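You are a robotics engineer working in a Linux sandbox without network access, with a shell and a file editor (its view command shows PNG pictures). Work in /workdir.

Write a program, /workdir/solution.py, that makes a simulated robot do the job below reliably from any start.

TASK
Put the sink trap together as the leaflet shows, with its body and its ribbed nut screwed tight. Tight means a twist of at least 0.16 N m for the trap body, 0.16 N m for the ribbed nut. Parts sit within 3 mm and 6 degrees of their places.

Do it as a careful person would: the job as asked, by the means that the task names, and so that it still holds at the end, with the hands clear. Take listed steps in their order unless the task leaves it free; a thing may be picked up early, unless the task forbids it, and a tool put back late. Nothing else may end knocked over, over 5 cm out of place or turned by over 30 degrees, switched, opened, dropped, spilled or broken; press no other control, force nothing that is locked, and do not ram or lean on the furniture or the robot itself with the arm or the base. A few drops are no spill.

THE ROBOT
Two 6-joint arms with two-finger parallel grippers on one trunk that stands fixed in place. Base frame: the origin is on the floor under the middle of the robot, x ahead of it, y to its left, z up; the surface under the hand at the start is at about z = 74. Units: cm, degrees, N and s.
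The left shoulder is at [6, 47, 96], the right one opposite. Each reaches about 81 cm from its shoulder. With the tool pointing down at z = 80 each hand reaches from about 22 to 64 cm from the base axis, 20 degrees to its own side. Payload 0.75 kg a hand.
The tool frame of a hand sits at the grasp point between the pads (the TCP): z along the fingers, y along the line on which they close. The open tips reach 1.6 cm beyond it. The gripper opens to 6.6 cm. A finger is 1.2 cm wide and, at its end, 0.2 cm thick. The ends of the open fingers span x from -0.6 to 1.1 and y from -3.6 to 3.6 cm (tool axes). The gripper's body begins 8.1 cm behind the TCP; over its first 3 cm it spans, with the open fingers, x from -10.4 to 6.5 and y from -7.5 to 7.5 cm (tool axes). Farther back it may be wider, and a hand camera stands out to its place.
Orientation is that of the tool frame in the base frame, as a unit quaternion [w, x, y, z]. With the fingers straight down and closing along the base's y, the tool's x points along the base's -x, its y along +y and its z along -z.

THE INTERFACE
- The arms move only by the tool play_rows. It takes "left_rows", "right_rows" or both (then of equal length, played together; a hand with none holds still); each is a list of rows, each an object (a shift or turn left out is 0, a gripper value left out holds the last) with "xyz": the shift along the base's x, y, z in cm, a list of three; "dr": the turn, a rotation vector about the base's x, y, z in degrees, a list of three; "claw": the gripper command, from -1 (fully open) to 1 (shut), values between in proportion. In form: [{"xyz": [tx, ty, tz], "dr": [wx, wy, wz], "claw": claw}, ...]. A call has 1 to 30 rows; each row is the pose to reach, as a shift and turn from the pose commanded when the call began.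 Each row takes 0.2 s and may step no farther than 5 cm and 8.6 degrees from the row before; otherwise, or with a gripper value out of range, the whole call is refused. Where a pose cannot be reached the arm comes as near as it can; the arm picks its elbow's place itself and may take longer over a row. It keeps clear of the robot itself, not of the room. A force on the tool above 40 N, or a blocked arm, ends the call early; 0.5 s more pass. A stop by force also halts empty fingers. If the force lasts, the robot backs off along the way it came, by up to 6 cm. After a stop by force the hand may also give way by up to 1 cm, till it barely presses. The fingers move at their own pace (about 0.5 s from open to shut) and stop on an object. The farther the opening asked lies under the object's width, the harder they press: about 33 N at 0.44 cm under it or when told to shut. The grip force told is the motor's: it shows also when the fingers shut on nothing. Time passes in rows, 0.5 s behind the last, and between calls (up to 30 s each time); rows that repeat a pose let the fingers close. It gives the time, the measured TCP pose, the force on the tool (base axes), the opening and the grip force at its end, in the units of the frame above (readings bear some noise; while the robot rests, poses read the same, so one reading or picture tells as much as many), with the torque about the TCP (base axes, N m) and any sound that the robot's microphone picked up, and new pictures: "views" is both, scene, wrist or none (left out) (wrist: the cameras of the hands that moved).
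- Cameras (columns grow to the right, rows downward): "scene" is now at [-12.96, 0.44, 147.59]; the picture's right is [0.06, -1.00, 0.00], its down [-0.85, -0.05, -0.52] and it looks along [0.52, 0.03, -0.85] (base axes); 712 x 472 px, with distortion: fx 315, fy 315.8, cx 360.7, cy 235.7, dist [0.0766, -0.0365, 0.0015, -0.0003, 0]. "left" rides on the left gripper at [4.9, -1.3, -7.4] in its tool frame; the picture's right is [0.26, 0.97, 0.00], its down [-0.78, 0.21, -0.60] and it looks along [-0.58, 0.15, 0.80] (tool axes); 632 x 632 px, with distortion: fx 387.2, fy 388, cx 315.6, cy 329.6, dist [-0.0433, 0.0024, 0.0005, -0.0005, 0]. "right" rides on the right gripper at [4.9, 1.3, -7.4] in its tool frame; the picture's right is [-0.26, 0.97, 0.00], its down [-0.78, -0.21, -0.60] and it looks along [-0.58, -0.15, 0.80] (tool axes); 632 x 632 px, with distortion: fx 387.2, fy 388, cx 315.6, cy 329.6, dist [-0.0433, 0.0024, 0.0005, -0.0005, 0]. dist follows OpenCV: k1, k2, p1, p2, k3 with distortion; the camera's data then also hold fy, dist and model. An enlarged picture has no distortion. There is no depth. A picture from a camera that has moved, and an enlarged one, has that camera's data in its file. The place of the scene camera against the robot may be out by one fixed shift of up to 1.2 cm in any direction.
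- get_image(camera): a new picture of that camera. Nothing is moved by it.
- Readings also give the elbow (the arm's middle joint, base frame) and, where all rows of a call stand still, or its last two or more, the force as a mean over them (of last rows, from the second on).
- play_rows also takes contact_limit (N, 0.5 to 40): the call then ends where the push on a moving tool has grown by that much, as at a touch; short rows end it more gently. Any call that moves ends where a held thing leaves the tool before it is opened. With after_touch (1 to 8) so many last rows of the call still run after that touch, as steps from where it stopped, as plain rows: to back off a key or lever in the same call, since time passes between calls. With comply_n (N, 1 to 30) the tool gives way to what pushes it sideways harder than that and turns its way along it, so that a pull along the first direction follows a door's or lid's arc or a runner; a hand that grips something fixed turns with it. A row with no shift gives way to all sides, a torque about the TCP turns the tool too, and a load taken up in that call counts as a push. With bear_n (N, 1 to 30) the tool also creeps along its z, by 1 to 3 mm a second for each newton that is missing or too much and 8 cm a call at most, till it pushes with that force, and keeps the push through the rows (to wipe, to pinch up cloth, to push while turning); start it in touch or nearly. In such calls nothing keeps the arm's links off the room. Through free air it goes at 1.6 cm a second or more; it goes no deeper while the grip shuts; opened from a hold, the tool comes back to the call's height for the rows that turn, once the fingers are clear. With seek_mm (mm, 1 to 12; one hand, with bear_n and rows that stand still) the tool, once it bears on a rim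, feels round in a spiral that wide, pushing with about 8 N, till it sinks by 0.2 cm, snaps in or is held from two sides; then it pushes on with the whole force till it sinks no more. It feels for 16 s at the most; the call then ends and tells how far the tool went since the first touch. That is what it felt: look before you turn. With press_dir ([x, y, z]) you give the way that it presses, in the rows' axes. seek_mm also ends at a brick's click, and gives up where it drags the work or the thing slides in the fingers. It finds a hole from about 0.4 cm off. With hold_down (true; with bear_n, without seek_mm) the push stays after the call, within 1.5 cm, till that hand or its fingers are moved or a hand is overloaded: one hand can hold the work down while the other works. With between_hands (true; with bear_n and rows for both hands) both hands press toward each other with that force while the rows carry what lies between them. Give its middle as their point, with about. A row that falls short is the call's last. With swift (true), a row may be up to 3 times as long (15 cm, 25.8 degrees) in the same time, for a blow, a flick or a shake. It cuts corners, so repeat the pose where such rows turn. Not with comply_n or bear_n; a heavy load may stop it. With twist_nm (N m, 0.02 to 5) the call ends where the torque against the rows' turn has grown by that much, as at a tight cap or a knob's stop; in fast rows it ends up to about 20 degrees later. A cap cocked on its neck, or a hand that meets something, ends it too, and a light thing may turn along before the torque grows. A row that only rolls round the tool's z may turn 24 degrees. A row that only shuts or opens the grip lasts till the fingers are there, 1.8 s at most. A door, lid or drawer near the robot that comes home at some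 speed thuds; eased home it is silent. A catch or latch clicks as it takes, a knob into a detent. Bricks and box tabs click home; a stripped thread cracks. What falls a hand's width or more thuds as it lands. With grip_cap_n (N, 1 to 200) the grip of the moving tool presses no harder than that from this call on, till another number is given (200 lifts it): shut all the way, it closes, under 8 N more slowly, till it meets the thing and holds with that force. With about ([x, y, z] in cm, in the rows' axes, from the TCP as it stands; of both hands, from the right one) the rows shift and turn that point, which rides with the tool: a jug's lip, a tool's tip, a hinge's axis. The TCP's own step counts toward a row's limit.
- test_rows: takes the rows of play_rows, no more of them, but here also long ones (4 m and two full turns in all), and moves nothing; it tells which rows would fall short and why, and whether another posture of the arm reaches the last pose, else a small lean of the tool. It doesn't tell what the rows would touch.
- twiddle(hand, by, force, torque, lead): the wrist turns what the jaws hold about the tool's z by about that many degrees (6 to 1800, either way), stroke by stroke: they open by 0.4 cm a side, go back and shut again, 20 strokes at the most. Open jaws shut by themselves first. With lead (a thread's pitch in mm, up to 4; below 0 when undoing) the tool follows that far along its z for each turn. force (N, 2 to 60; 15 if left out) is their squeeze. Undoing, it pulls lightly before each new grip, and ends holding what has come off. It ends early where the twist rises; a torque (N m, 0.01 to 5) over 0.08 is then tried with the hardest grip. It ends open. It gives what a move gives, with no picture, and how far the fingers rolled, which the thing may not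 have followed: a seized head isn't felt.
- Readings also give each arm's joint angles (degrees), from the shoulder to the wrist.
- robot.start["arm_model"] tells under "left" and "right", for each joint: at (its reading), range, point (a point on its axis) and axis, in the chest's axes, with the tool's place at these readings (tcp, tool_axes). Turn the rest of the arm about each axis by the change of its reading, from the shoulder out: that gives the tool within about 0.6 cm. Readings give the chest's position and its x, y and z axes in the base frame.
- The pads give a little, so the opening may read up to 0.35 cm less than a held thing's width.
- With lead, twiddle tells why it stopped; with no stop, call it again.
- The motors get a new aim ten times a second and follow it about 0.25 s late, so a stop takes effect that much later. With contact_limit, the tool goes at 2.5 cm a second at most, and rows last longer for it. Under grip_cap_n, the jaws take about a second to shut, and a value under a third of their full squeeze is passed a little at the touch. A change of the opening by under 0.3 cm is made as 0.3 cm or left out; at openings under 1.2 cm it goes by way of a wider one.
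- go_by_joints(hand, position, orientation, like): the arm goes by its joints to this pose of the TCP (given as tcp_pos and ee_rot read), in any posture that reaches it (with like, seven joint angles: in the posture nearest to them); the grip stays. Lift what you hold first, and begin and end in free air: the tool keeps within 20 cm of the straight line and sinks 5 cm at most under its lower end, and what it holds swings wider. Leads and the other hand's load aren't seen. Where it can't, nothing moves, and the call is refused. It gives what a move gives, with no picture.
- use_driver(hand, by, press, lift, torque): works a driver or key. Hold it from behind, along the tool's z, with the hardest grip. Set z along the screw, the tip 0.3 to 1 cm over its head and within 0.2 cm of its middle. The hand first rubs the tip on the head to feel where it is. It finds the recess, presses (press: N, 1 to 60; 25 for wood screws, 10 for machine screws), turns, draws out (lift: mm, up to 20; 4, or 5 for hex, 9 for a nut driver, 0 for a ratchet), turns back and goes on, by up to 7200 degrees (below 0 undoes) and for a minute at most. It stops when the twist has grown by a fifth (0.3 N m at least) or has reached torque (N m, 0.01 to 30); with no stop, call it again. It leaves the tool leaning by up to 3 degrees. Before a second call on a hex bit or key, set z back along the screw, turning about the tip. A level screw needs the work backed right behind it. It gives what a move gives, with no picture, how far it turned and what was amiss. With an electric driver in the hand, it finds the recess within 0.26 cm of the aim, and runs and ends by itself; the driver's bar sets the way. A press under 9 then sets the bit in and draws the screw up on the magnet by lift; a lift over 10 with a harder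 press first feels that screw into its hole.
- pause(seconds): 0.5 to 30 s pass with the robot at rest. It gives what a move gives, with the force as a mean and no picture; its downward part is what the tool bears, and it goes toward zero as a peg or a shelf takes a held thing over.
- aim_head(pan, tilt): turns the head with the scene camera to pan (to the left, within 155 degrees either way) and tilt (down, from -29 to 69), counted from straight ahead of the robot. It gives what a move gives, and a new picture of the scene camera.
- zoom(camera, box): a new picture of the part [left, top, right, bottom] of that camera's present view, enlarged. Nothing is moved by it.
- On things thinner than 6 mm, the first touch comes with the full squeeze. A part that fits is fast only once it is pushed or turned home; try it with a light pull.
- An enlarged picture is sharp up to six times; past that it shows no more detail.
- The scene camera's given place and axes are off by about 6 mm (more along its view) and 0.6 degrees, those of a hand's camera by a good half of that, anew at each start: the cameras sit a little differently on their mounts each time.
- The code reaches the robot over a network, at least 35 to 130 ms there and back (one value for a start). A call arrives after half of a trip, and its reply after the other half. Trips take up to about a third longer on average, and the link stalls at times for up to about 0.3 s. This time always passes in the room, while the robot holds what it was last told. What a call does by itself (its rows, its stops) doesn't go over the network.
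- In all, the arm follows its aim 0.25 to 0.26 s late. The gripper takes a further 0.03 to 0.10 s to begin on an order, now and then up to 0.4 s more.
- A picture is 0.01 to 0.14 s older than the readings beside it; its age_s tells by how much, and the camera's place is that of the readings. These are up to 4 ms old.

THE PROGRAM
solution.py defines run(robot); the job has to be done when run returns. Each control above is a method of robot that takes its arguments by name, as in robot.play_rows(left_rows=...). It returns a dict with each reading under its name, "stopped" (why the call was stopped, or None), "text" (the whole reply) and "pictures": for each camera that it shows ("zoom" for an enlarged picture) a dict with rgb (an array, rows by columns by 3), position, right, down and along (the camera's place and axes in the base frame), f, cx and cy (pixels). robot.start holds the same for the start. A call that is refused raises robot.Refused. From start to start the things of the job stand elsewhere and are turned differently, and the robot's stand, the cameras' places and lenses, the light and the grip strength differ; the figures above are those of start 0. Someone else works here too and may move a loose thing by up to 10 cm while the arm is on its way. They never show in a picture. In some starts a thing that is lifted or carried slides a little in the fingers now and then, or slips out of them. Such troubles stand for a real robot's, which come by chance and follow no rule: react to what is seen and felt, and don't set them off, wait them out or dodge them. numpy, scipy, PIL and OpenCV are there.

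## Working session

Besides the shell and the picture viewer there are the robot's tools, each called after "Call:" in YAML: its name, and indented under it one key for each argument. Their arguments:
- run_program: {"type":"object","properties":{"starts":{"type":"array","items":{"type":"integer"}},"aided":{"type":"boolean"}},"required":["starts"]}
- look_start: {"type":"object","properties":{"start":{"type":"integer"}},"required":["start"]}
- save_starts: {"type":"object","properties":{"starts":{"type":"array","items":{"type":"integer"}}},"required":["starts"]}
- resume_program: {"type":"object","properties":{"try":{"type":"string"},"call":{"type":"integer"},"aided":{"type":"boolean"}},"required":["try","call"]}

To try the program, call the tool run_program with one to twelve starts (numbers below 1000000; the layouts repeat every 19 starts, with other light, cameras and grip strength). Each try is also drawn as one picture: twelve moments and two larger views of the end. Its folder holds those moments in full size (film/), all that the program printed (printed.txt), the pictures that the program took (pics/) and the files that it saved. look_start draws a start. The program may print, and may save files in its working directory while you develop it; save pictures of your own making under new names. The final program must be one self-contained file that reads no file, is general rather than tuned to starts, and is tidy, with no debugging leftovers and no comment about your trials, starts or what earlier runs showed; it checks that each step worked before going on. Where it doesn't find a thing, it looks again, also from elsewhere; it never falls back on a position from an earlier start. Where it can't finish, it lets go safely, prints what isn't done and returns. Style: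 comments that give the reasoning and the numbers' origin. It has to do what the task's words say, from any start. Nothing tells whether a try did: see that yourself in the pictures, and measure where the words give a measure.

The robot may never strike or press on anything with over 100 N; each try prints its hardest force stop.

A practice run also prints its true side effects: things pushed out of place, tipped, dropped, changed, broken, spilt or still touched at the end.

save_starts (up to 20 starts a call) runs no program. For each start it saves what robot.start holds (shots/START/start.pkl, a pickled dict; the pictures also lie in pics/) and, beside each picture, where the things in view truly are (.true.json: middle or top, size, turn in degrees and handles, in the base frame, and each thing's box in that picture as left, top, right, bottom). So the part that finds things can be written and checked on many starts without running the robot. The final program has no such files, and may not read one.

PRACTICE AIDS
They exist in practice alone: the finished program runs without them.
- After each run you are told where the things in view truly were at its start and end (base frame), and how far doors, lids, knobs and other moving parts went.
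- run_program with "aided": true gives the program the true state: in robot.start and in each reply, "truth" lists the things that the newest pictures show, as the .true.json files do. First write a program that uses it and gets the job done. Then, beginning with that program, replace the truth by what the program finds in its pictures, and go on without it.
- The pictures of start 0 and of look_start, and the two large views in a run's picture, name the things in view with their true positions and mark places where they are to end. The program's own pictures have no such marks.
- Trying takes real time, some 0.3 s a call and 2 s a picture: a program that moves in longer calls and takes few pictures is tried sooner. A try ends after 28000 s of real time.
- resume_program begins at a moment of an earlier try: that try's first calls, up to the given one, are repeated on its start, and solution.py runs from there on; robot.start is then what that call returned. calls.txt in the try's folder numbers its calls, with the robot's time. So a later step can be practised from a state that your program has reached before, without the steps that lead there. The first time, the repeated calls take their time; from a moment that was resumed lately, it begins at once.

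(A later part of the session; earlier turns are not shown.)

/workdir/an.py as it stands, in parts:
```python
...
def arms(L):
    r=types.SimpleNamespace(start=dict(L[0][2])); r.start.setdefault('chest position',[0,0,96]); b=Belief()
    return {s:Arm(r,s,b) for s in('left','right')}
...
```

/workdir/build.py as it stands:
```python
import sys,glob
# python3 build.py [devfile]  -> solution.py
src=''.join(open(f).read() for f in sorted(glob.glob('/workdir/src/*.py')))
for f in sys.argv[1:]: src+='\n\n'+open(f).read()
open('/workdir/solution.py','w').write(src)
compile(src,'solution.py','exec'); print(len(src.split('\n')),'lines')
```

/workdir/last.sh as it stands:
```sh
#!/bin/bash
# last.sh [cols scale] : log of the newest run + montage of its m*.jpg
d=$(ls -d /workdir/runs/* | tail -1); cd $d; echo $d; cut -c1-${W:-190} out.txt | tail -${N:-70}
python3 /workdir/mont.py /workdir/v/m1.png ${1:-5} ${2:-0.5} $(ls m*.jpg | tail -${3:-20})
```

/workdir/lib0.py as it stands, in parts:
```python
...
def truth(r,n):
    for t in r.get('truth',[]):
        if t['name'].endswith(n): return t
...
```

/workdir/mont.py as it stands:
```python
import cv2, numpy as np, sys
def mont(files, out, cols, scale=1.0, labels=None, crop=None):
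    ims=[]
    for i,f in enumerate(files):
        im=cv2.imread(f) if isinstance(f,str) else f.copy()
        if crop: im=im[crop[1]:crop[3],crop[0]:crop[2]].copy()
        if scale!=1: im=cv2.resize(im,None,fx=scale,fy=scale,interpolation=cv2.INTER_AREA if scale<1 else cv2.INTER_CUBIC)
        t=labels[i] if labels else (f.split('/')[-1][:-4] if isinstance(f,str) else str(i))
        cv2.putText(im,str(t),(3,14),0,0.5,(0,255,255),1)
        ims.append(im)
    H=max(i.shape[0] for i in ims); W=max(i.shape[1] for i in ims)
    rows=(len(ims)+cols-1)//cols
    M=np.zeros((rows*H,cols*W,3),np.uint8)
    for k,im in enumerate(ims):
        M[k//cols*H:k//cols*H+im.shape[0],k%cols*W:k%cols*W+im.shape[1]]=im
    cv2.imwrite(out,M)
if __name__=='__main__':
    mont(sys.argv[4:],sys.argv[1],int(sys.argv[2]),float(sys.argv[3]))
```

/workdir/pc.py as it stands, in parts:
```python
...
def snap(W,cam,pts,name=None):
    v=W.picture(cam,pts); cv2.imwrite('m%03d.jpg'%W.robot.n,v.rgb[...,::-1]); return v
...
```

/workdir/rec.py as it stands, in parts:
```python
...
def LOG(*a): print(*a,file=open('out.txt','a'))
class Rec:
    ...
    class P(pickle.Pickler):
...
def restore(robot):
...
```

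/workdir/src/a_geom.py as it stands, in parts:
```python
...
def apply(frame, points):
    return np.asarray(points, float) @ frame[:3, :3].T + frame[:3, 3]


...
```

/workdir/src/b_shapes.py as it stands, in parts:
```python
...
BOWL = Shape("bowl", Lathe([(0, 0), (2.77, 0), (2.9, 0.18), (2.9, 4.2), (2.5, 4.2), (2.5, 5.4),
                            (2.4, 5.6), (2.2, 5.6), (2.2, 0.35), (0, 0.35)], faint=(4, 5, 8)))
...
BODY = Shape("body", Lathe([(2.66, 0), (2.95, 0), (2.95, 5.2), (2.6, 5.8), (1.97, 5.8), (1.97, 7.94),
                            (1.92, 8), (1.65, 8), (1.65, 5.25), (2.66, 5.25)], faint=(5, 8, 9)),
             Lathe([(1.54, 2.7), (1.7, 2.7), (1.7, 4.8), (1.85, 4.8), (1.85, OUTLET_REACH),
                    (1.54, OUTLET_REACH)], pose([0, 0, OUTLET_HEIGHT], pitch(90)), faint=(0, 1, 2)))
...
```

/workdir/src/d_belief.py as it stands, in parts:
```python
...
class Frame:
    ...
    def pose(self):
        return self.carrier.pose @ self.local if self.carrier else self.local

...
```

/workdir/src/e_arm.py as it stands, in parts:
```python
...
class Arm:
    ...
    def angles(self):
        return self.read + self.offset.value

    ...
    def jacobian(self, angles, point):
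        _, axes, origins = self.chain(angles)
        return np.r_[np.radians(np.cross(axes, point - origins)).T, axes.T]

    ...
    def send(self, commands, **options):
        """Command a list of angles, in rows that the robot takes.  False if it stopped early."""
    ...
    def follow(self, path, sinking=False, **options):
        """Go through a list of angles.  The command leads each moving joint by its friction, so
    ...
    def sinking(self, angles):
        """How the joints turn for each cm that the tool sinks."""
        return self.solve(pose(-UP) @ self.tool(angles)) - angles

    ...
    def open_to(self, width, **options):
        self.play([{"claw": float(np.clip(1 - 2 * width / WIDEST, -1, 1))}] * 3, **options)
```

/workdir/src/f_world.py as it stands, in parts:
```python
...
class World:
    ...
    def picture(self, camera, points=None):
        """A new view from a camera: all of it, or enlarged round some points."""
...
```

Call:
resume_program:
  try: "runs/023_start19"
  call: 163
  aided: true

```text
start 19: the program ran to its end; ended at 354 s after 16 calls; force stops 0; side effects: none; picture: runs/024_start19/film.png
truly, at the start (base frame, cm): dirt basket middle [37.0, 23.5, 78.2], turned -110.0 degrees; trap seal middle [29.5, 11.5, 75.8], turned -90.0 degrees; inlet pipe middle [50.6, 2.9, 79.0], turned 33.0 degrees; pipe washer middle [29.5, -18.5, 75.9], turned -90.0 degrees; waste socket middle [49.8, -4.6, 76.8], turned 69.0 degrees; waste grid middle [39.1, -20.7, 75.7], turned 122.0 degrees; waste stopper middle [40.8, -41.9, 76.4], turned 60.0 degrees; trap body middle [37.2, 7.7, 77.4], turned -85.0 degrees; ribbed nut middle [48.6, -31.0, 75.9], turned 177.0 degrees; trap bowl middle [42.0, -3.5,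 77.6], turned -90.0 degrees; prep board middle [38.0, -3.5, 74.8], turned -90.0 degrees; leaflet middle [67.9, 5.2, 87.3], turned -92.0 degrees
truly, at the end (base frame, cm): dirt basket middle [34.6, -1.3, 78.6], turned 176.0 degrees; trap seal middle [34.6, -1.2, 79.2], turned 18.0 degrees; inlet pipe middle [50.6, 2.9, 79.0], turned 33.0 degrees; pipe washer middle [29.5, -18.5, 75.9], turned -90.0 degrees; waste socket middle [49.8, -4.6, 76.8], turned 69.0 degrees; waste grid middle [39.1, -20.7, 75.7], turned 122.0 degrees; waste stopper middle [40.8, -41.9, 76.4], turned 60.0 degrees; trap body middle [36.0, -0.7, 84.2], turned 23.0 degrees; ribbed nut middle [48.6, -31.0, 75.9], turned 177.0 degrees; trap bowl middle [34.7, -1.3, 77.6], turned -165.0 degrees; prep board middle [38.0, -3.5, 74.8], turned -90.0 degrees; leaflet middle [67.9, 5.2, 87.3], turned -92.0 degrees
```

```bash
cd /workdir; W=900 ./last.sh 5 0.5 5
```

```text
/workdir/runs/024_start19
   m 166 left body + 0.66/2 [-0.01 -0.06 -0.  ] rot 0.1 lean 0.5 [33.99 -0.98 80.33]
   m 166 left bowl + 0.88/21 [0. 0. 0.] rot 0.0 lean 0.0 [34.01 -0.9  74.8 ]
   m 166 right body + 0.69/1 [0.03 0.02 0.  ] rot 0.0 lean 0.4 [34.   -0.96 80.31]
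   m 166 right bowl + 0.67/9 [-0.01 -0.04  0.  ] rot 0.0 lean 0.0 [34.03 -0.92 74.8 ]
   glide 171 True 11,4,-140(9|4) 6,3,-93(0|2) 1,-11,-35(14|3) -4,8,-24(6|3) END -0,6,8 slack 0.11
  q [ -59.99   47.14   49.86    0.37   83.56 -100.79] p [34.03 -1.04 88.29] F [ 1.7 -3.   3.1] T [0.22 0.18 0.03] 5.54 None 
      ('body', [34.7, -2.2, 84.3], 0, -55.0, [80.3, 88.3]) ('bowl', [33.9, -1.1, 77.6], 0, -58.0, [74.8, 80.4])
== checkpoint at neck t 290.0 n 173
head pan, tilt: [-0.1, 50.1]
stopped: the force on the tool changed by as much as was asked; the commanded pose is now the measured one
fingers rolled: 284.0
strokes: 4 {'stopped': 'the force on the tool changed by as much as was asked; the commanded pose is now the measured one', 'time_s': 349.1, 'chest position': [0.01, -0.01, 96.0], 'chest axes': [[1.0, 0.0, 0.0], [0.0, 1.0, 0.0], [0.0, 0.0, 1.0]], 'head pan, tilt': [-0.1, 50.1], 'fingers rolled': 284.0, 'strokes': 4, 'pictures': {}}
  q [-59.85  48.5   41.16   0.92  92.07 173.35] p [34.41 -1.03 91.51] F [ 1.8 -3.  -0.1] T [-0.07 -0.03 -0.05] 6.58 the force on the tool changed by as much as was asked; the commanded pose is now the measured one 
      ('body', [36.0, -0.7, 84.2], 0, 23.0, [80.2, 88.2]) ('bowl', [34.7, -1.3, 77.6], 0, -165.0, [74.8, 80.4])
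head pan, tilt: [-0.1, 50.1]
fingers rolled: 0.0
strokes: 0
stopped: the jaws are shut, and hold nothing {'stopped': 'the jaws are shut, and hold nothing', 'time_s': 351.5, 'chest position': [0.01, -0.01, 96.0], 'chest axes': [[1.0, 0.0, 0.0], [0.0, 1.0, 0.0], [0.0, 0.0, 1.0]], 'head pan, tilt': [-0.1, 50.1], 'fingers rolled': 0.0, 'strokes': 0, 'pictures': {}}
  q [-59.86  48.49  41.1    0.93  92.11 173.8 ] p [34.41 -1.04 91.55] F [-4.15  7.05 -2.81] T [-0.26 -0.1   0.01] 0.0 the jaws are shut, and hold nothing 
      ('body', [36.0, -0.7, 84.2], 0, 23.0, [80.2, 88.2]) ('bowl', [34.7, -1.3, 77.6], 0, -165.0, [74.8, 80.4])
head pan, tilt: [-0.1, 50.1]
fingers rolled: 0.0
strokes: 0
stopped: the jaws are shut, and hold nothing {'stopped': 'the jaws are shut, and hold nothing', 'time_s': 353.6, 'chest position': [0.01, -0.01, 96.0], 'chest axes': [[1.0, 0.0, 0.0], [0.0, 1.0, 0.0], [0.0, 0.0, 1.0]], 'head pan, tilt': [-0.1, 50.1], 'fingers rolled': 0.0, 'strokes': 0, 'pictures': {}}
  q [-59.88  48.48  41.04   0.95  92.14 173.84] p [34.4  -1.06 91.59] F [-3.08  5.29 -2.42] T [-0.22 -0.04  0.01] 0.0 the jaws are shut, and hold nothing 
      ('body', [36.0, -0.7, 84.2], 0, 23.0, [80.2, 88.2]) ('bowl', [34.7, -1.3, 77.6], 0, -165.0, [74.8, 80.4])
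```

View /workdir/v/m1.png

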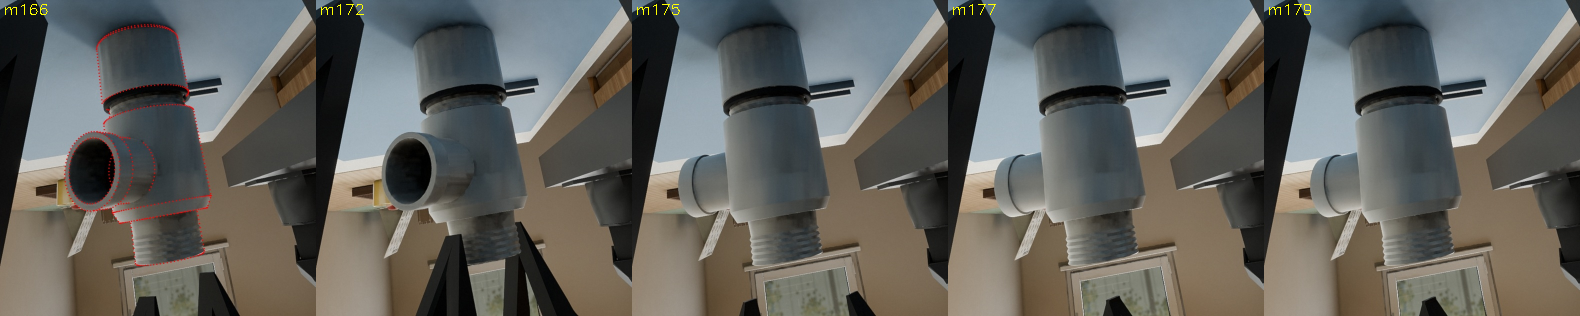

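```bash
cd /workdir; cat >> pc.py <<'E'
def tau(arm):
    J=arm.jacobian(arm.read,arm.read_pose[:3,3]); J[:3]*=180/np.pi/100
    return J.T@np.r_[arm.force,arm.torque]
def s2(W,arm,*names):
    W.picture(W.scene,W.pts) if 0 else None
    LOG('  q5 %.1f'%arm.read[5],'p',arm.pose[:3,3],'F',arm.force,'tau',tau(arm),'lag',arm.command-arm.read,arm.width,(arm.stopped or '')[:20],*[(W.robot.truth[n]['yaw'],W.robot.truth[n]['tilt'],W.robot.truth[n]['foot_top_z'][0],W.robot.truth[n]['centre'][:2] if n=='bowl' else '') for n in names])
E
cat > p6.py <<'E'
def probe(robot):
    W,label,_=restore(robot); P=W.parts; part=P[BODY]; bowl=P[BOWL]; arm=W.arms[0]
    W.pts=apply(bowl.pose,[(x,y,z) for x in(-4,4) for y in(-4,4) for z in(0,15)]); N=('body','bowl')
    q0=arm.read.copy()
    for stroke in range(5):
        arm.open_to(0); s2(W,arm,*N); c0=arm.command.copy()
        for k in range(3):
            arm.send([arm.command+[0,.5,.3,0,0,0]]*2); s2(W,arm,*N)
        for k in range(4):
            ok=arm.send([arm.command+[0,0,0,0,0,60]+.05*arm.sinking(arm.angles)]*2,twist_nm=.3); s2(W,arm,*N)
            if not ok: break
        snap(W,arm.other.camera,W.pts)
        arm.send([arm.read+arm.droop]*2); s2(W,arm,*N); arm.open_to(5.5); s2(W,arm,*N)
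        if not ok: break
        arm.follow([np.r_[arm.angles[:5],q0[5]]]); LOG('back'); s2(W,arm,*N)
E
python3 build.py rec.py pc.py p6.py
```

```text
1344 lines
```

Call:
resume_program:
  try: "runs/024_start19"
  call: 173
  aided: true

```text
start 19: the program crashed; ended at 363 s after 48 calls; force stops 0; side effects: bt cup tipped; picture: runs/025_start19/film.png
truly, at the start (base frame, cm): dirt basket middle [37.0, 23.5, 78.2], turned -110.0 degrees; trap seal middle [29.5, 11.5, 75.8], turned -90.0 degrees; inlet pipe middle [50.6, 2.9, 79.0], turned 33.0 degrees; pipe washer middle [29.5, -18.5, 75.9], turned -90.0 degrees; waste socket middle [49.8, -4.6, 76.8], turned 69.0 degrees; waste grid middle [39.1, -20.7, 75.7], turned 122.0 degrees; waste stopper middle [40.8, -41.9, 76.4], turned 60.0 degrees; trap body middle [37.2, 7.7, 77.4], turned -85.0 degrees; ribbed nut middle [48.6, -31.0, 75.9], turned 177.0 degrees; trap bowl middle [42.0, -3.5, 77.6], turned -90.0 degrees; prep board middle [38.0, -3.5, 74.8], turned -90.0 degrees; leaflet middle [67.9, 5.2, 87.3], turned -92.0 degrees
truly, at the end (base frame, cm): dirt basket middle [32.3, -1.2, 77.5], turned 151.0 degrees; trap seal middle [32.1, -1.8, 77.7], turned -28.0 degrees; inlet pipe middle [50.6, 2.9, 79.0], turned 33.0 degrees; pipe washer middle [29.5, -18.5, 75.9], turned -90.0 degrees; waste socket middle [49.8, -4.6, 76.8], turned 69.0 degrees; waste grid middle [39.1, -20.7, 75.7], turned 122.0 degrees; waste stopper middle [40.8, -41.9, 76.4], turned 60.0 degrees; trap body middle [31.0, -6.4, 77.4], turned -30.0 degrees; ribbed nut middle [48.6, -31.0, 75.9], turned 177.0 degrees; trap bowl middle [32.8, -0.3, 77.7], turned 150.0 degrees; prep board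 middle [38.0, -3.5, 74.8], turned -90.0 degrees; leaflet middle [67.9, 5.2, 87.3], turned -92.0 degrees
Traceback (most recent call last):
  File "solution.py", line 1241, in run
    try: probe(robot)
         ~~~~~^^^^^^^
  File "solution.py", line 1343, in probe
    arm.follow([np.r_[arm.angles[:5],q0[5]]]); LOG('back'); s2(W,arm,*N)
    ~~~~~~~~~~^^^^^^^^^^^^^^^^^^^^^^^^^^^^^^^
  File "solution.py", line 738, in follow
    if not self.send(commands + commands[-1:] + [goals[-1] + self.droop + FRICTION * kept], **options):
           ~~~~~~~~~^^^^^^^^^^^^^^^^^^^^^^^^^^^^^^^^^^^^^^^^^^^^^^^^^^^^^^^^^^^^^^^^^^^^^^^^^^^^^^^^^^
  File "solution.py", line 720, in send
    self.play([{"xyz": (at[:3, 3] - start[:3, 3]).tolist(),
    ~~~~~~~~~^^^^^^^^^^^^^^^^^^^^^^^^^^^^^^^^^^^^^^^^^^^^^^
  File "solution.py", line 708, in play
    self.call(self.robot.play_rows, **{f"{self.side}_rows": rows}, **options)
    ~~~~~~~~~^^^^^^^^^^^^^^^^^^^^^^^^^^^^^^^^^^^^^^^^^^^^^^^^^^^^^^^^^^^^^^^^
  File "solution.py", line 702, in call
    self.reply = control(**arguments)
                 ~~~~~~~^^^^^^^^^^^^^
  File "solution.py", line 1163, in call
    s.n+=1; r=getattr(s.r,name)(**kw); s.keep(name,kw,r); return r
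              ~~~~~~~~~~~~~~~~~^^^^^^
Refused: row 1 steps farther than a row can; nothing moved
```

```bash
cd /workdir; W=900 ./last.sh 5 0.5 5 | sed 's/  */ /g'
```

```text
/workdir/runs/025_start19
 q5 -100.8 p [34.08 -1.02 88.26] F [-3.07 4.88 2.01] tau [-0.05 -0.8 0.65 -0.16 1.04 -0.06] lag [ 0.33 0.51 0.21 -1.02 -0.52 0.59] 3.89 (-55.0, 0, 80.3, '') (-58.0, 0, 74.8, [33.9, -1.1])
 q5 -100.8 p [34.08 -1.02 88.25] F [ 4.9 -9.4 11.7] tau [-0.26 -7.14 -5.79 -0.1 -1.92 -0.01] lag [ 0.34 1.03 0.44 -1.06 -0.44 0.6 ] 3.89 (-55.0, 0, 80.3, '') (-58.0, 0, 74.8, [33.9, -1.1])
 q5 -100.8 p [34.07 -0.99 88.25] F [ 6.7 -11.8 16.9] tau [ -0.06 -10.12 -7.92 0.09 -2.38 -0.02] lag [ 0.34 1.77 0.29 -1.06 -0.09 0.6 ] 3.89 (-55.0, 0, 80.3, '') (-58.0, 0, 74.8, [33.9, -1.1])
 q5 -100.9 p [34.06 -0.97 88.24] F [ 7.2 -12.9 19.1] tau [ -0.16 -11.57 -9. 0. -2.75 0.01] lag [ 0.32 2.36 0.41 -1.03 0.03 0.64] 3.89 (-55.0, 0, 80.3, '') (-58.0, 0, 74.8, [33.9, -1.0])
 q5 -40.5 p [34.05 -0.93 88.14] F [-2.9 5.7 13.1] tau [ 0.25 -6.92 -2.49 0.33 1.14 -0.05] lag [-0.11 2.6 -0.14 0.15 0.48 0.22] 3.88 (-115.0, 0, 80.2, '') (-59.0, 0, 74.8, [33.8, -1.0])
 q5 19.9 p [34.07 -0.9 88.06] F [-2.5 2.5 14.1] tau [-0.44 -7.81 -3.58 0.26 0.48 -0.06] lag [-0.41 1.91 1.08 0.91 -0.78 -0.11] 3.89 (-175.0, 1, 80.2, '') (-60.0, 1, 74.8, [33.8, -1.0])
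 q5 79.7 p [34.02 -0.99 88.02] F [ 1. -1.7 15. ] tau [ 0.09 -9.02 -5.32 -0.19 -0.78 -0.06] lag [-0.37 -0.09 4.84 1.04 -4.21 0.09] 3.9 (124.0, 1, 80.1, '') (-64.0, 1, 74.8, [33.8, -0.9])
 q5 139.0 p [33.93 -0.87 87.9 ] F [ 1.7 -2.4 17.7] tau [ 0.19 -9.84 -5.54 -0.05 -0.17 -0.04] lag [ 0.1 -0.51 5.48 -0.23 -5.21 0.74] 3.88 (63.0, 0, 80.1, '') (-64.0, 0, 74.8, [33.8, -0.8])
 q5 139.4 p [33.88 -1.02 88.71] F [-9.2 15.6 -2.9] tau [-0.12 2.62 4.31 0.05 3.27 0.03] lag [ 0.23 -2.77 5.51 -0.5 -5.13 0.1 ] 3.88 (63.0, 1, 80.8, '') (-65.0, 1, 75.5, [33.6, -0.8])
 q5 139.4 p [33.84 -1.07 88.54] F [ 1.58 -2.85 0.31] tau [-0.05 -0.55 -0.91 0.08 -0.78 0.01] lag [ 0.23 -2.8 5.24 -0.32 -4.78 0.09] 5.48 (63.0, 0, 80.1, '') (-65.0, 0, 74.8, [33.6, -0.8])
back
 q5 -101.4 p [33.81 -1.06 88.74] F [-1.2 4.7 -1. ] tau [0.7 0.75 1.12 0.2 0.78 0.03] lag [ 0.26 -0.46 0.03 -0.88 -0.35 0.26] 5.48 (63.0, 0, 80.1, '') (-65.0, 0, 74.8, [33.6, -0.8])
 q5 -101.4 p [33.8 -1.06 88.73] F [ 3.82 -6.21 2.18] tau [ 0.13 -1.49 -1.89 0. -1.17 -0.01] lag [ 0.27 -0.46 0.01 -0.87 -0.32 0.26] 3.92 (62.0, 0, 80.1, '') (-65.0, 0, 74.8, [33.7, -0.8])
 q5 -101.4 p [33.79 -1.05 88.73] F [-5. 7.1 -0.7] tau [-0.44 0.5 1.5 -0.21 1.2 0.02] lag [ 0.27 0.15 0.09 -0.87 -0.18 0.26] 3.92 (62.0, 0, 80.1, '') (-66.0, 0, 74.8, [33.7, -0.8])
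 q5 -101.4 p [33.79 -1.04 88.72] F [ 2.1 -2.5 6.6] tau [ 0.37 -4.29 -2.93 0.11 -0.92 -0.04] lag [ 0.28 0.65 0.38 -0.92 -0.18 0.27] 3.92 (62.0, 0, 80.1, '') (-66.0, 0, 74.8, [33.7, -0.8])
 q5 -101.4 p [33.77 -1.04 88.7 ] F [ 7. -12.5 15.3] tau [-0.11 -9.45 -7.25 -0.1 -2.51 0.02] lag [ 0.32 1.29 0.38 -0.98 0.04 0.29] 3.92 (62.0, 0, 80.1, '') (-66.0, 0, 74.8, [33.6, -0.8])
 q5 -41.5 p [33.69 -0.82 88.57] F [-1.4 3.6 9. ] tau [ 0.39 -4.82 -1.84 0.3 0.8 -0.09] lag [-0.1 1.88 -0.93 0.06 0.55 0.39] 3.88 (0.0, 0, 80.0, '') (-66.0, 0, 74.8, [33.7, -0.8])
 q5 18.6 p [34.28 -0.48 88.49] F [-0.7 5. 7. ] tau [ 1.1 -3.64 -1.1 0.87 0.96 -0.07] lag [-0.96 0.52 1.54 0.48 -1.56 0.33] 3.86 (-60.0, 2, 79.9, '') (-67.0, 2, 74.8, [33.7, -0.7])
 q5 78.4 p [34.24 -0.8 88.38] F [-5.9 13.1 2.3] tau [ 0.96 -1.16 1.23 0.53 1.93 -0.08] lag [-0.76 -1.81 5.85 0.52 -4.33 0.51] 3.9 (-123.0, 3, 79.8, '') (-75.0, 3, 74.8, [33.5, -0.5])
 q5 138.3 p [34.03 -0.61 88.19] F [-1.9 6.5 5.7] tau [ 0.95 -2.69 -0.29 0.47 1.42 -0.06] lag [-0.3 -2.37 6.58 -0.5 -5.64 0.56] 3.89 (176.0, 0, 79.9, '') (-75.0, 0, 74.8, [33.5, -0.4])
 q5 138.5 p [33.98 -0.77 88.82] F [-9.2 15.5 0.3] tau [-0.04 0.8 2.67 0.06 3.25 -0.04] lag [ 0.16 -4.77 9.44 -0.23 -7.12 0.22] 3.89 (175.0, 1, 80.5, '') (-75.0, 1, 75.3, [33.3, -0.4])
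 q5 138.5 p [33.92 -0.67 88.23] F [ 6.03 -9.98 1.01] tau [ 0.11 -1.33 -2.19 0.09 -2.13 -0.03] lag [ 0.16 -4.69 8.11 -0.25 -6.32 0.26] 5.5 (175.0, 0, 79.9, '') (-75.0, 0, 74.8, [33.1, -0.1])
back
 q5 -101.3 p [34. -0.68 88.9 ] F [ 2.6 -5.1 2.5] tau [-0.16 -1.53 -1.38 -0.06 -0.78 -0.03] lag [ 0.25 -0.18 0.8 -1.06 -0.96 0.07] 5.5 (175.0, 0, 79.9, '') (-75.0, 0, 74.8, [33.1, -0.1])
 q5 -101.3 p [33.97 -0.72 88.62] F [ 4.56 -7.54 5.53] tau [ 0.08 -3.4 -2.68 0.04 -1.24 -0.02] lag [ 0.27 -0.27 0.43 -0.97 -0.54 0.13] 0.36 (170.0, 11, 79.5, '') (-81.0, 11, 74.5, [31.0, 2.0])
 q5 -101.3 p [33.96 -0.7 88.63] F [ 9. -14. 11.3] tau [ 0.35 -7.1 -5.49 -0.04 -2.52 0.05] lag [ 0.27 0.21 0.79 -0.98 -0.66 0.08] 0.35 (170.0, 11, 79.6, '') (-81.0, 11, 74.6, [31.0, 1.9])
 q5 -101.3 p [33.94 -0.68 88.62] F [ 8.5 -13.3 13.9] tau [ 0.36 -8.53 -6.09 0.01 -2.31 -0.01] lag [ 0.3 0.79 0.91 -1.04 -0.62 0.09] 0.35 (170.0, 11, 79.6, '') (-81.0, 11, 74.6, [31.0, 1.9])
 q5 -101.3 p [33.91 -0.63 88.64] F [-2.8 4.5 9.9] tau [-0.06 -5.46 -2.07 -0.14 1.02 0. ] lag [ 0.29 1.26 1.27 -1. -0.82 0.09] 0.35 (170.0, 11, 79.6, '') (-81.0, 10, 74.6, [31.0, 2.0])
 q5 -41.7 p [33.51 -0.72 88.64] F [-9.6 12.4 10.8] tau [-1.1 -4.93 -0.18 -0.4 3.32 -0.1 ] lag [ 0.18 2.52 -1.13 0.42 0.47 0.48] 0.36 (110.0, 13, 79.5, '') (-110.0, 13, 74.5, [32.0, 2.9])
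 q5 18.2 p [33.57 -0.66 88.75] F [ 0.3 -2.2 15.3] tau [-0.44 -8.29 -4.05 -0.24 0.46 -0.07] lag [-0.24 0.73 2.55 1.44 -2.21 0.61] 0.37 (47.0, 21, 79.1, '') (-149.0, 21, 74.6, [33.7, 3.4])
 q5 77.6 p [33.55 -0.56 88.9 ] F [ 2.4 -6.5 19.5] tau [ -0.62 -10.55 -5.32 -0.34 0.13 -0.1 ] lag [-0.19 -2.91 10.01 1.31 -7.22 1.16] 0.46 (-5.0, 27, 78.8, '') (-173.0, 27, 74.6, [34.5, 3.2])
 q5 137.9 p [33.64 -0.48 88.92] F [-3.7 3.7 15.2] tau [-0.66 -8.06 -3.18 -0.03 1.57 -0.15] lag [ 0.2 -4.6 13.55 -0.14 -9.32 0.91] 0.7 (-60.0, 32, 77.5, '') (143.0, 32, 74.5, [35.7, 2.6])
 q5 138.0 p [33.64 -0.48 88.92] F [-4. 4.7 14.7] tau [-0.55 -7.72 -2.91 0.05 1.75 -0.14] lag [ 0.26 -0.34 0.78 -0.98 -0.92 0.17] 0.7 (-60.0, 32, 77.5, '') (143.0, 32, 74.5, [35.7, 2.6])
 q5 138.0 p [33.68 -0.52 89.6 ] F [-2.74 4.47 1.1 ] tau [-0.05 -0.55 0.19 -0.08 0.8 0. ] lag [ 0.24 1.05 -0.59 -0.99 -0.25 0.16] 5.47 (-30.0, 90, 73.7, '') (150.0, 90, 74.1, [32.8, -0.3])
back
 q5 138.0 p [33.69 -0.52 89.6 ] F [-4. 5.9 0. ] tau [-0.28 0.16 0.71 -0.16 1.1 0.03] lag [ 0.25 -0.31 0.72 -0.98 -0.88 -239.34] 5.47 (-30.0, 90, 73.7, '') (150.0, 90, 74.1, [32.8, -0.3])
 q5 138.0 p [33.65 -0.46 88.88] F [-1.06 1.18 -0.19] tau [-0.21 0.08 0.15 -0.12 0.17 0.05] lag [ 0.25 -0.36 -0.68 -1. -0.06 -239.37] 0.0 (-30.0, 90, 73.7, '') (150.0, 90, 74.1, [32.8, -0.3])
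 q5 138.0 p [33.63 -0.39 88.89] F [-5.5 8.9 0.2] tau [-0.12 0.34 1.21 -0.07 1.77 -0.02] lag [ 0.26 0.18 -0.45 -1.08 -0.21 -239.32] 0.0 (-30.0, 90, 73.7, '') (150.0, 90, 74.1, [32.8, -0.3])
 q5 138.0 p [33.53 -0.25 88.3 ] F [-4.4 7.3 0.4] tau [-0.07 0.14 0.88 0.01 1.39 -0. ] lag [ 0.27 -0.24 0.4 -1.07 -0.78 -239.32] 0.0 (-30.0, 90, 73.7, '') (150.0, 90, 74.1, [32.8, -0.3])
 q5 138.0 p [33.32 0.04 86.61] F [ 5.7 -9.5 0.2] tau [ 0.11 -0.83 -1.59 0.11 -1.82 -0.06] lag [ 0.27 0.33 -2.97 -1. 1.11 -239.34] 0.0 (-30.0, 90, 73.7, '') (150.0, 90, 74.1, [32.8, -0.3])
 q5 175.2 p [33.24 0.06 86.09] F [ 8.4 -12.9 -1.2] tau [ 0.46 -0.7 -2.22 0.18 -2.87 -0.03] lag [ 0.23 0.72 -4.69 -0.77 2.26 -216.58] 0.0 (-30.0, 90, 73.7, '') (150.0, 90, 74.1, [32.8, -0.3])
 q5 175.3 p [33.25 0.04 86.28] F [-3.6 5.2 -3.5] tau [-0.22 2.2 1.64 0.06 0.73 -0.07] lag [ 0.22 0.74 -4.26 -0.69 1.92 -156.62] 0.0 (-30.0, 90, 73.7, '') (150.0, 90, 74.1, [32.8, -0.3])
 q5 175.2 p [33.46 -0.35 87.68] F [-5. 9.7 -0.7] tau [ 0.29 0.98 1.56 0.18 1.79 -0.01] lag [ 0.26 -0.06 0.38 -0.69 -0.32 -96.59] 0.0 (-30.0, 90, 73.7, '') (150.0, 90, 74.1, [32.8, -0.3])
 q5 175.3 p [33.38 -0.39 87.67] F [-0.4 0. 2.2] tau [-0.16 -1.16 -0.49 -0.01 0.17 -0.05] lag [ 0.25 -0.44 1.2 -0.39 -0.83 -36.62] 0.0 (-30.0, 90, 73.7, '') (150.0, 90, 74.1, [32.8, -0.3])
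 q5 94.0 p [33.15 -0.2 87.26] F [-2.6 3.4 0. ] tau [-0.34 0.24 0.5 -0.15 0.69 0.05] lag [ 0.45 -2.06 3.24 -1.21 -2.9 -134.13] 0.0 (-30.0, 90, 73.7, '') (150.0, 90, 74.1, [32.8, -0.3])
 q5 94.1 p [33.13 -0.16 86.85] F [-0.75 1.35 -1.02] tau [ 0.04 0.4 0.19 0.02 -0.05 -0.01] lag [ 0.44 -2.14 2.54 -1.22 -2.43 -134.21] 5.47 (-30.0, 90, 73.7, '') (150.0, 90, 74.1, [32.8, -0.3])
```

View /workdir/v/m1.png

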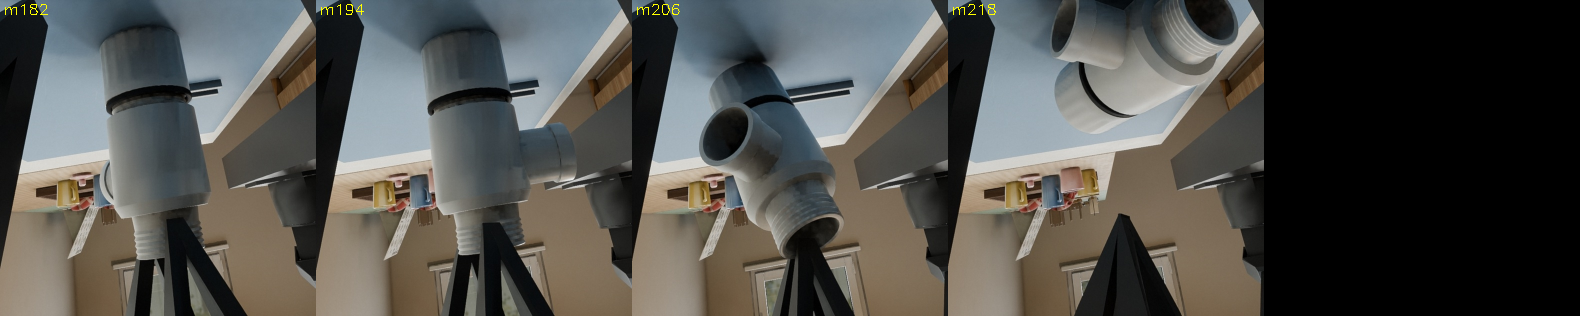

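```bash
cd /workdir && ls && wc -l src/*.py *.py
```

```text
an.py
build.py
dev.py
finger.pkl
last.sh
lib0.py
mont.py
p1.py
p2.py
p3.py
p4.py
p5.py
p6.py
pc.py
pics
poses.pkl
prof.py
rec.py
runs
shots
solution.py
src
start0
t1.py
t2.py
t3.py
t4.py
t5.py
t6.py
t7.py
t8.py
t9.py
v
    83 src/a_geom.py
   186 src/b_shapes.py
   244 src/c_vision.py
    88 src/d_belief.py
   216 src/e_arm.py
    87 src/f_world.py
   122 src/g_plan.py
   121 src/h_hands.py
    31 an.py
     6 build.py
    14 dev.py
    54 lib0.py
    18 mont.py
    28 p1.py
    13 p2.py
    49 p3.py
    10 p4.py
    15 p5.py
    15 p6.py
    99 pc.py
    14 prof.py
    76 rec.py
  1343 solution.py
    21 t1.py
    64 t2.py
    33 t3.py
    19 t4.py
    61 t5.py
     6 t6.py
    22 t7.py
    12 t8.py
    17 t9.py
  3187 total
```

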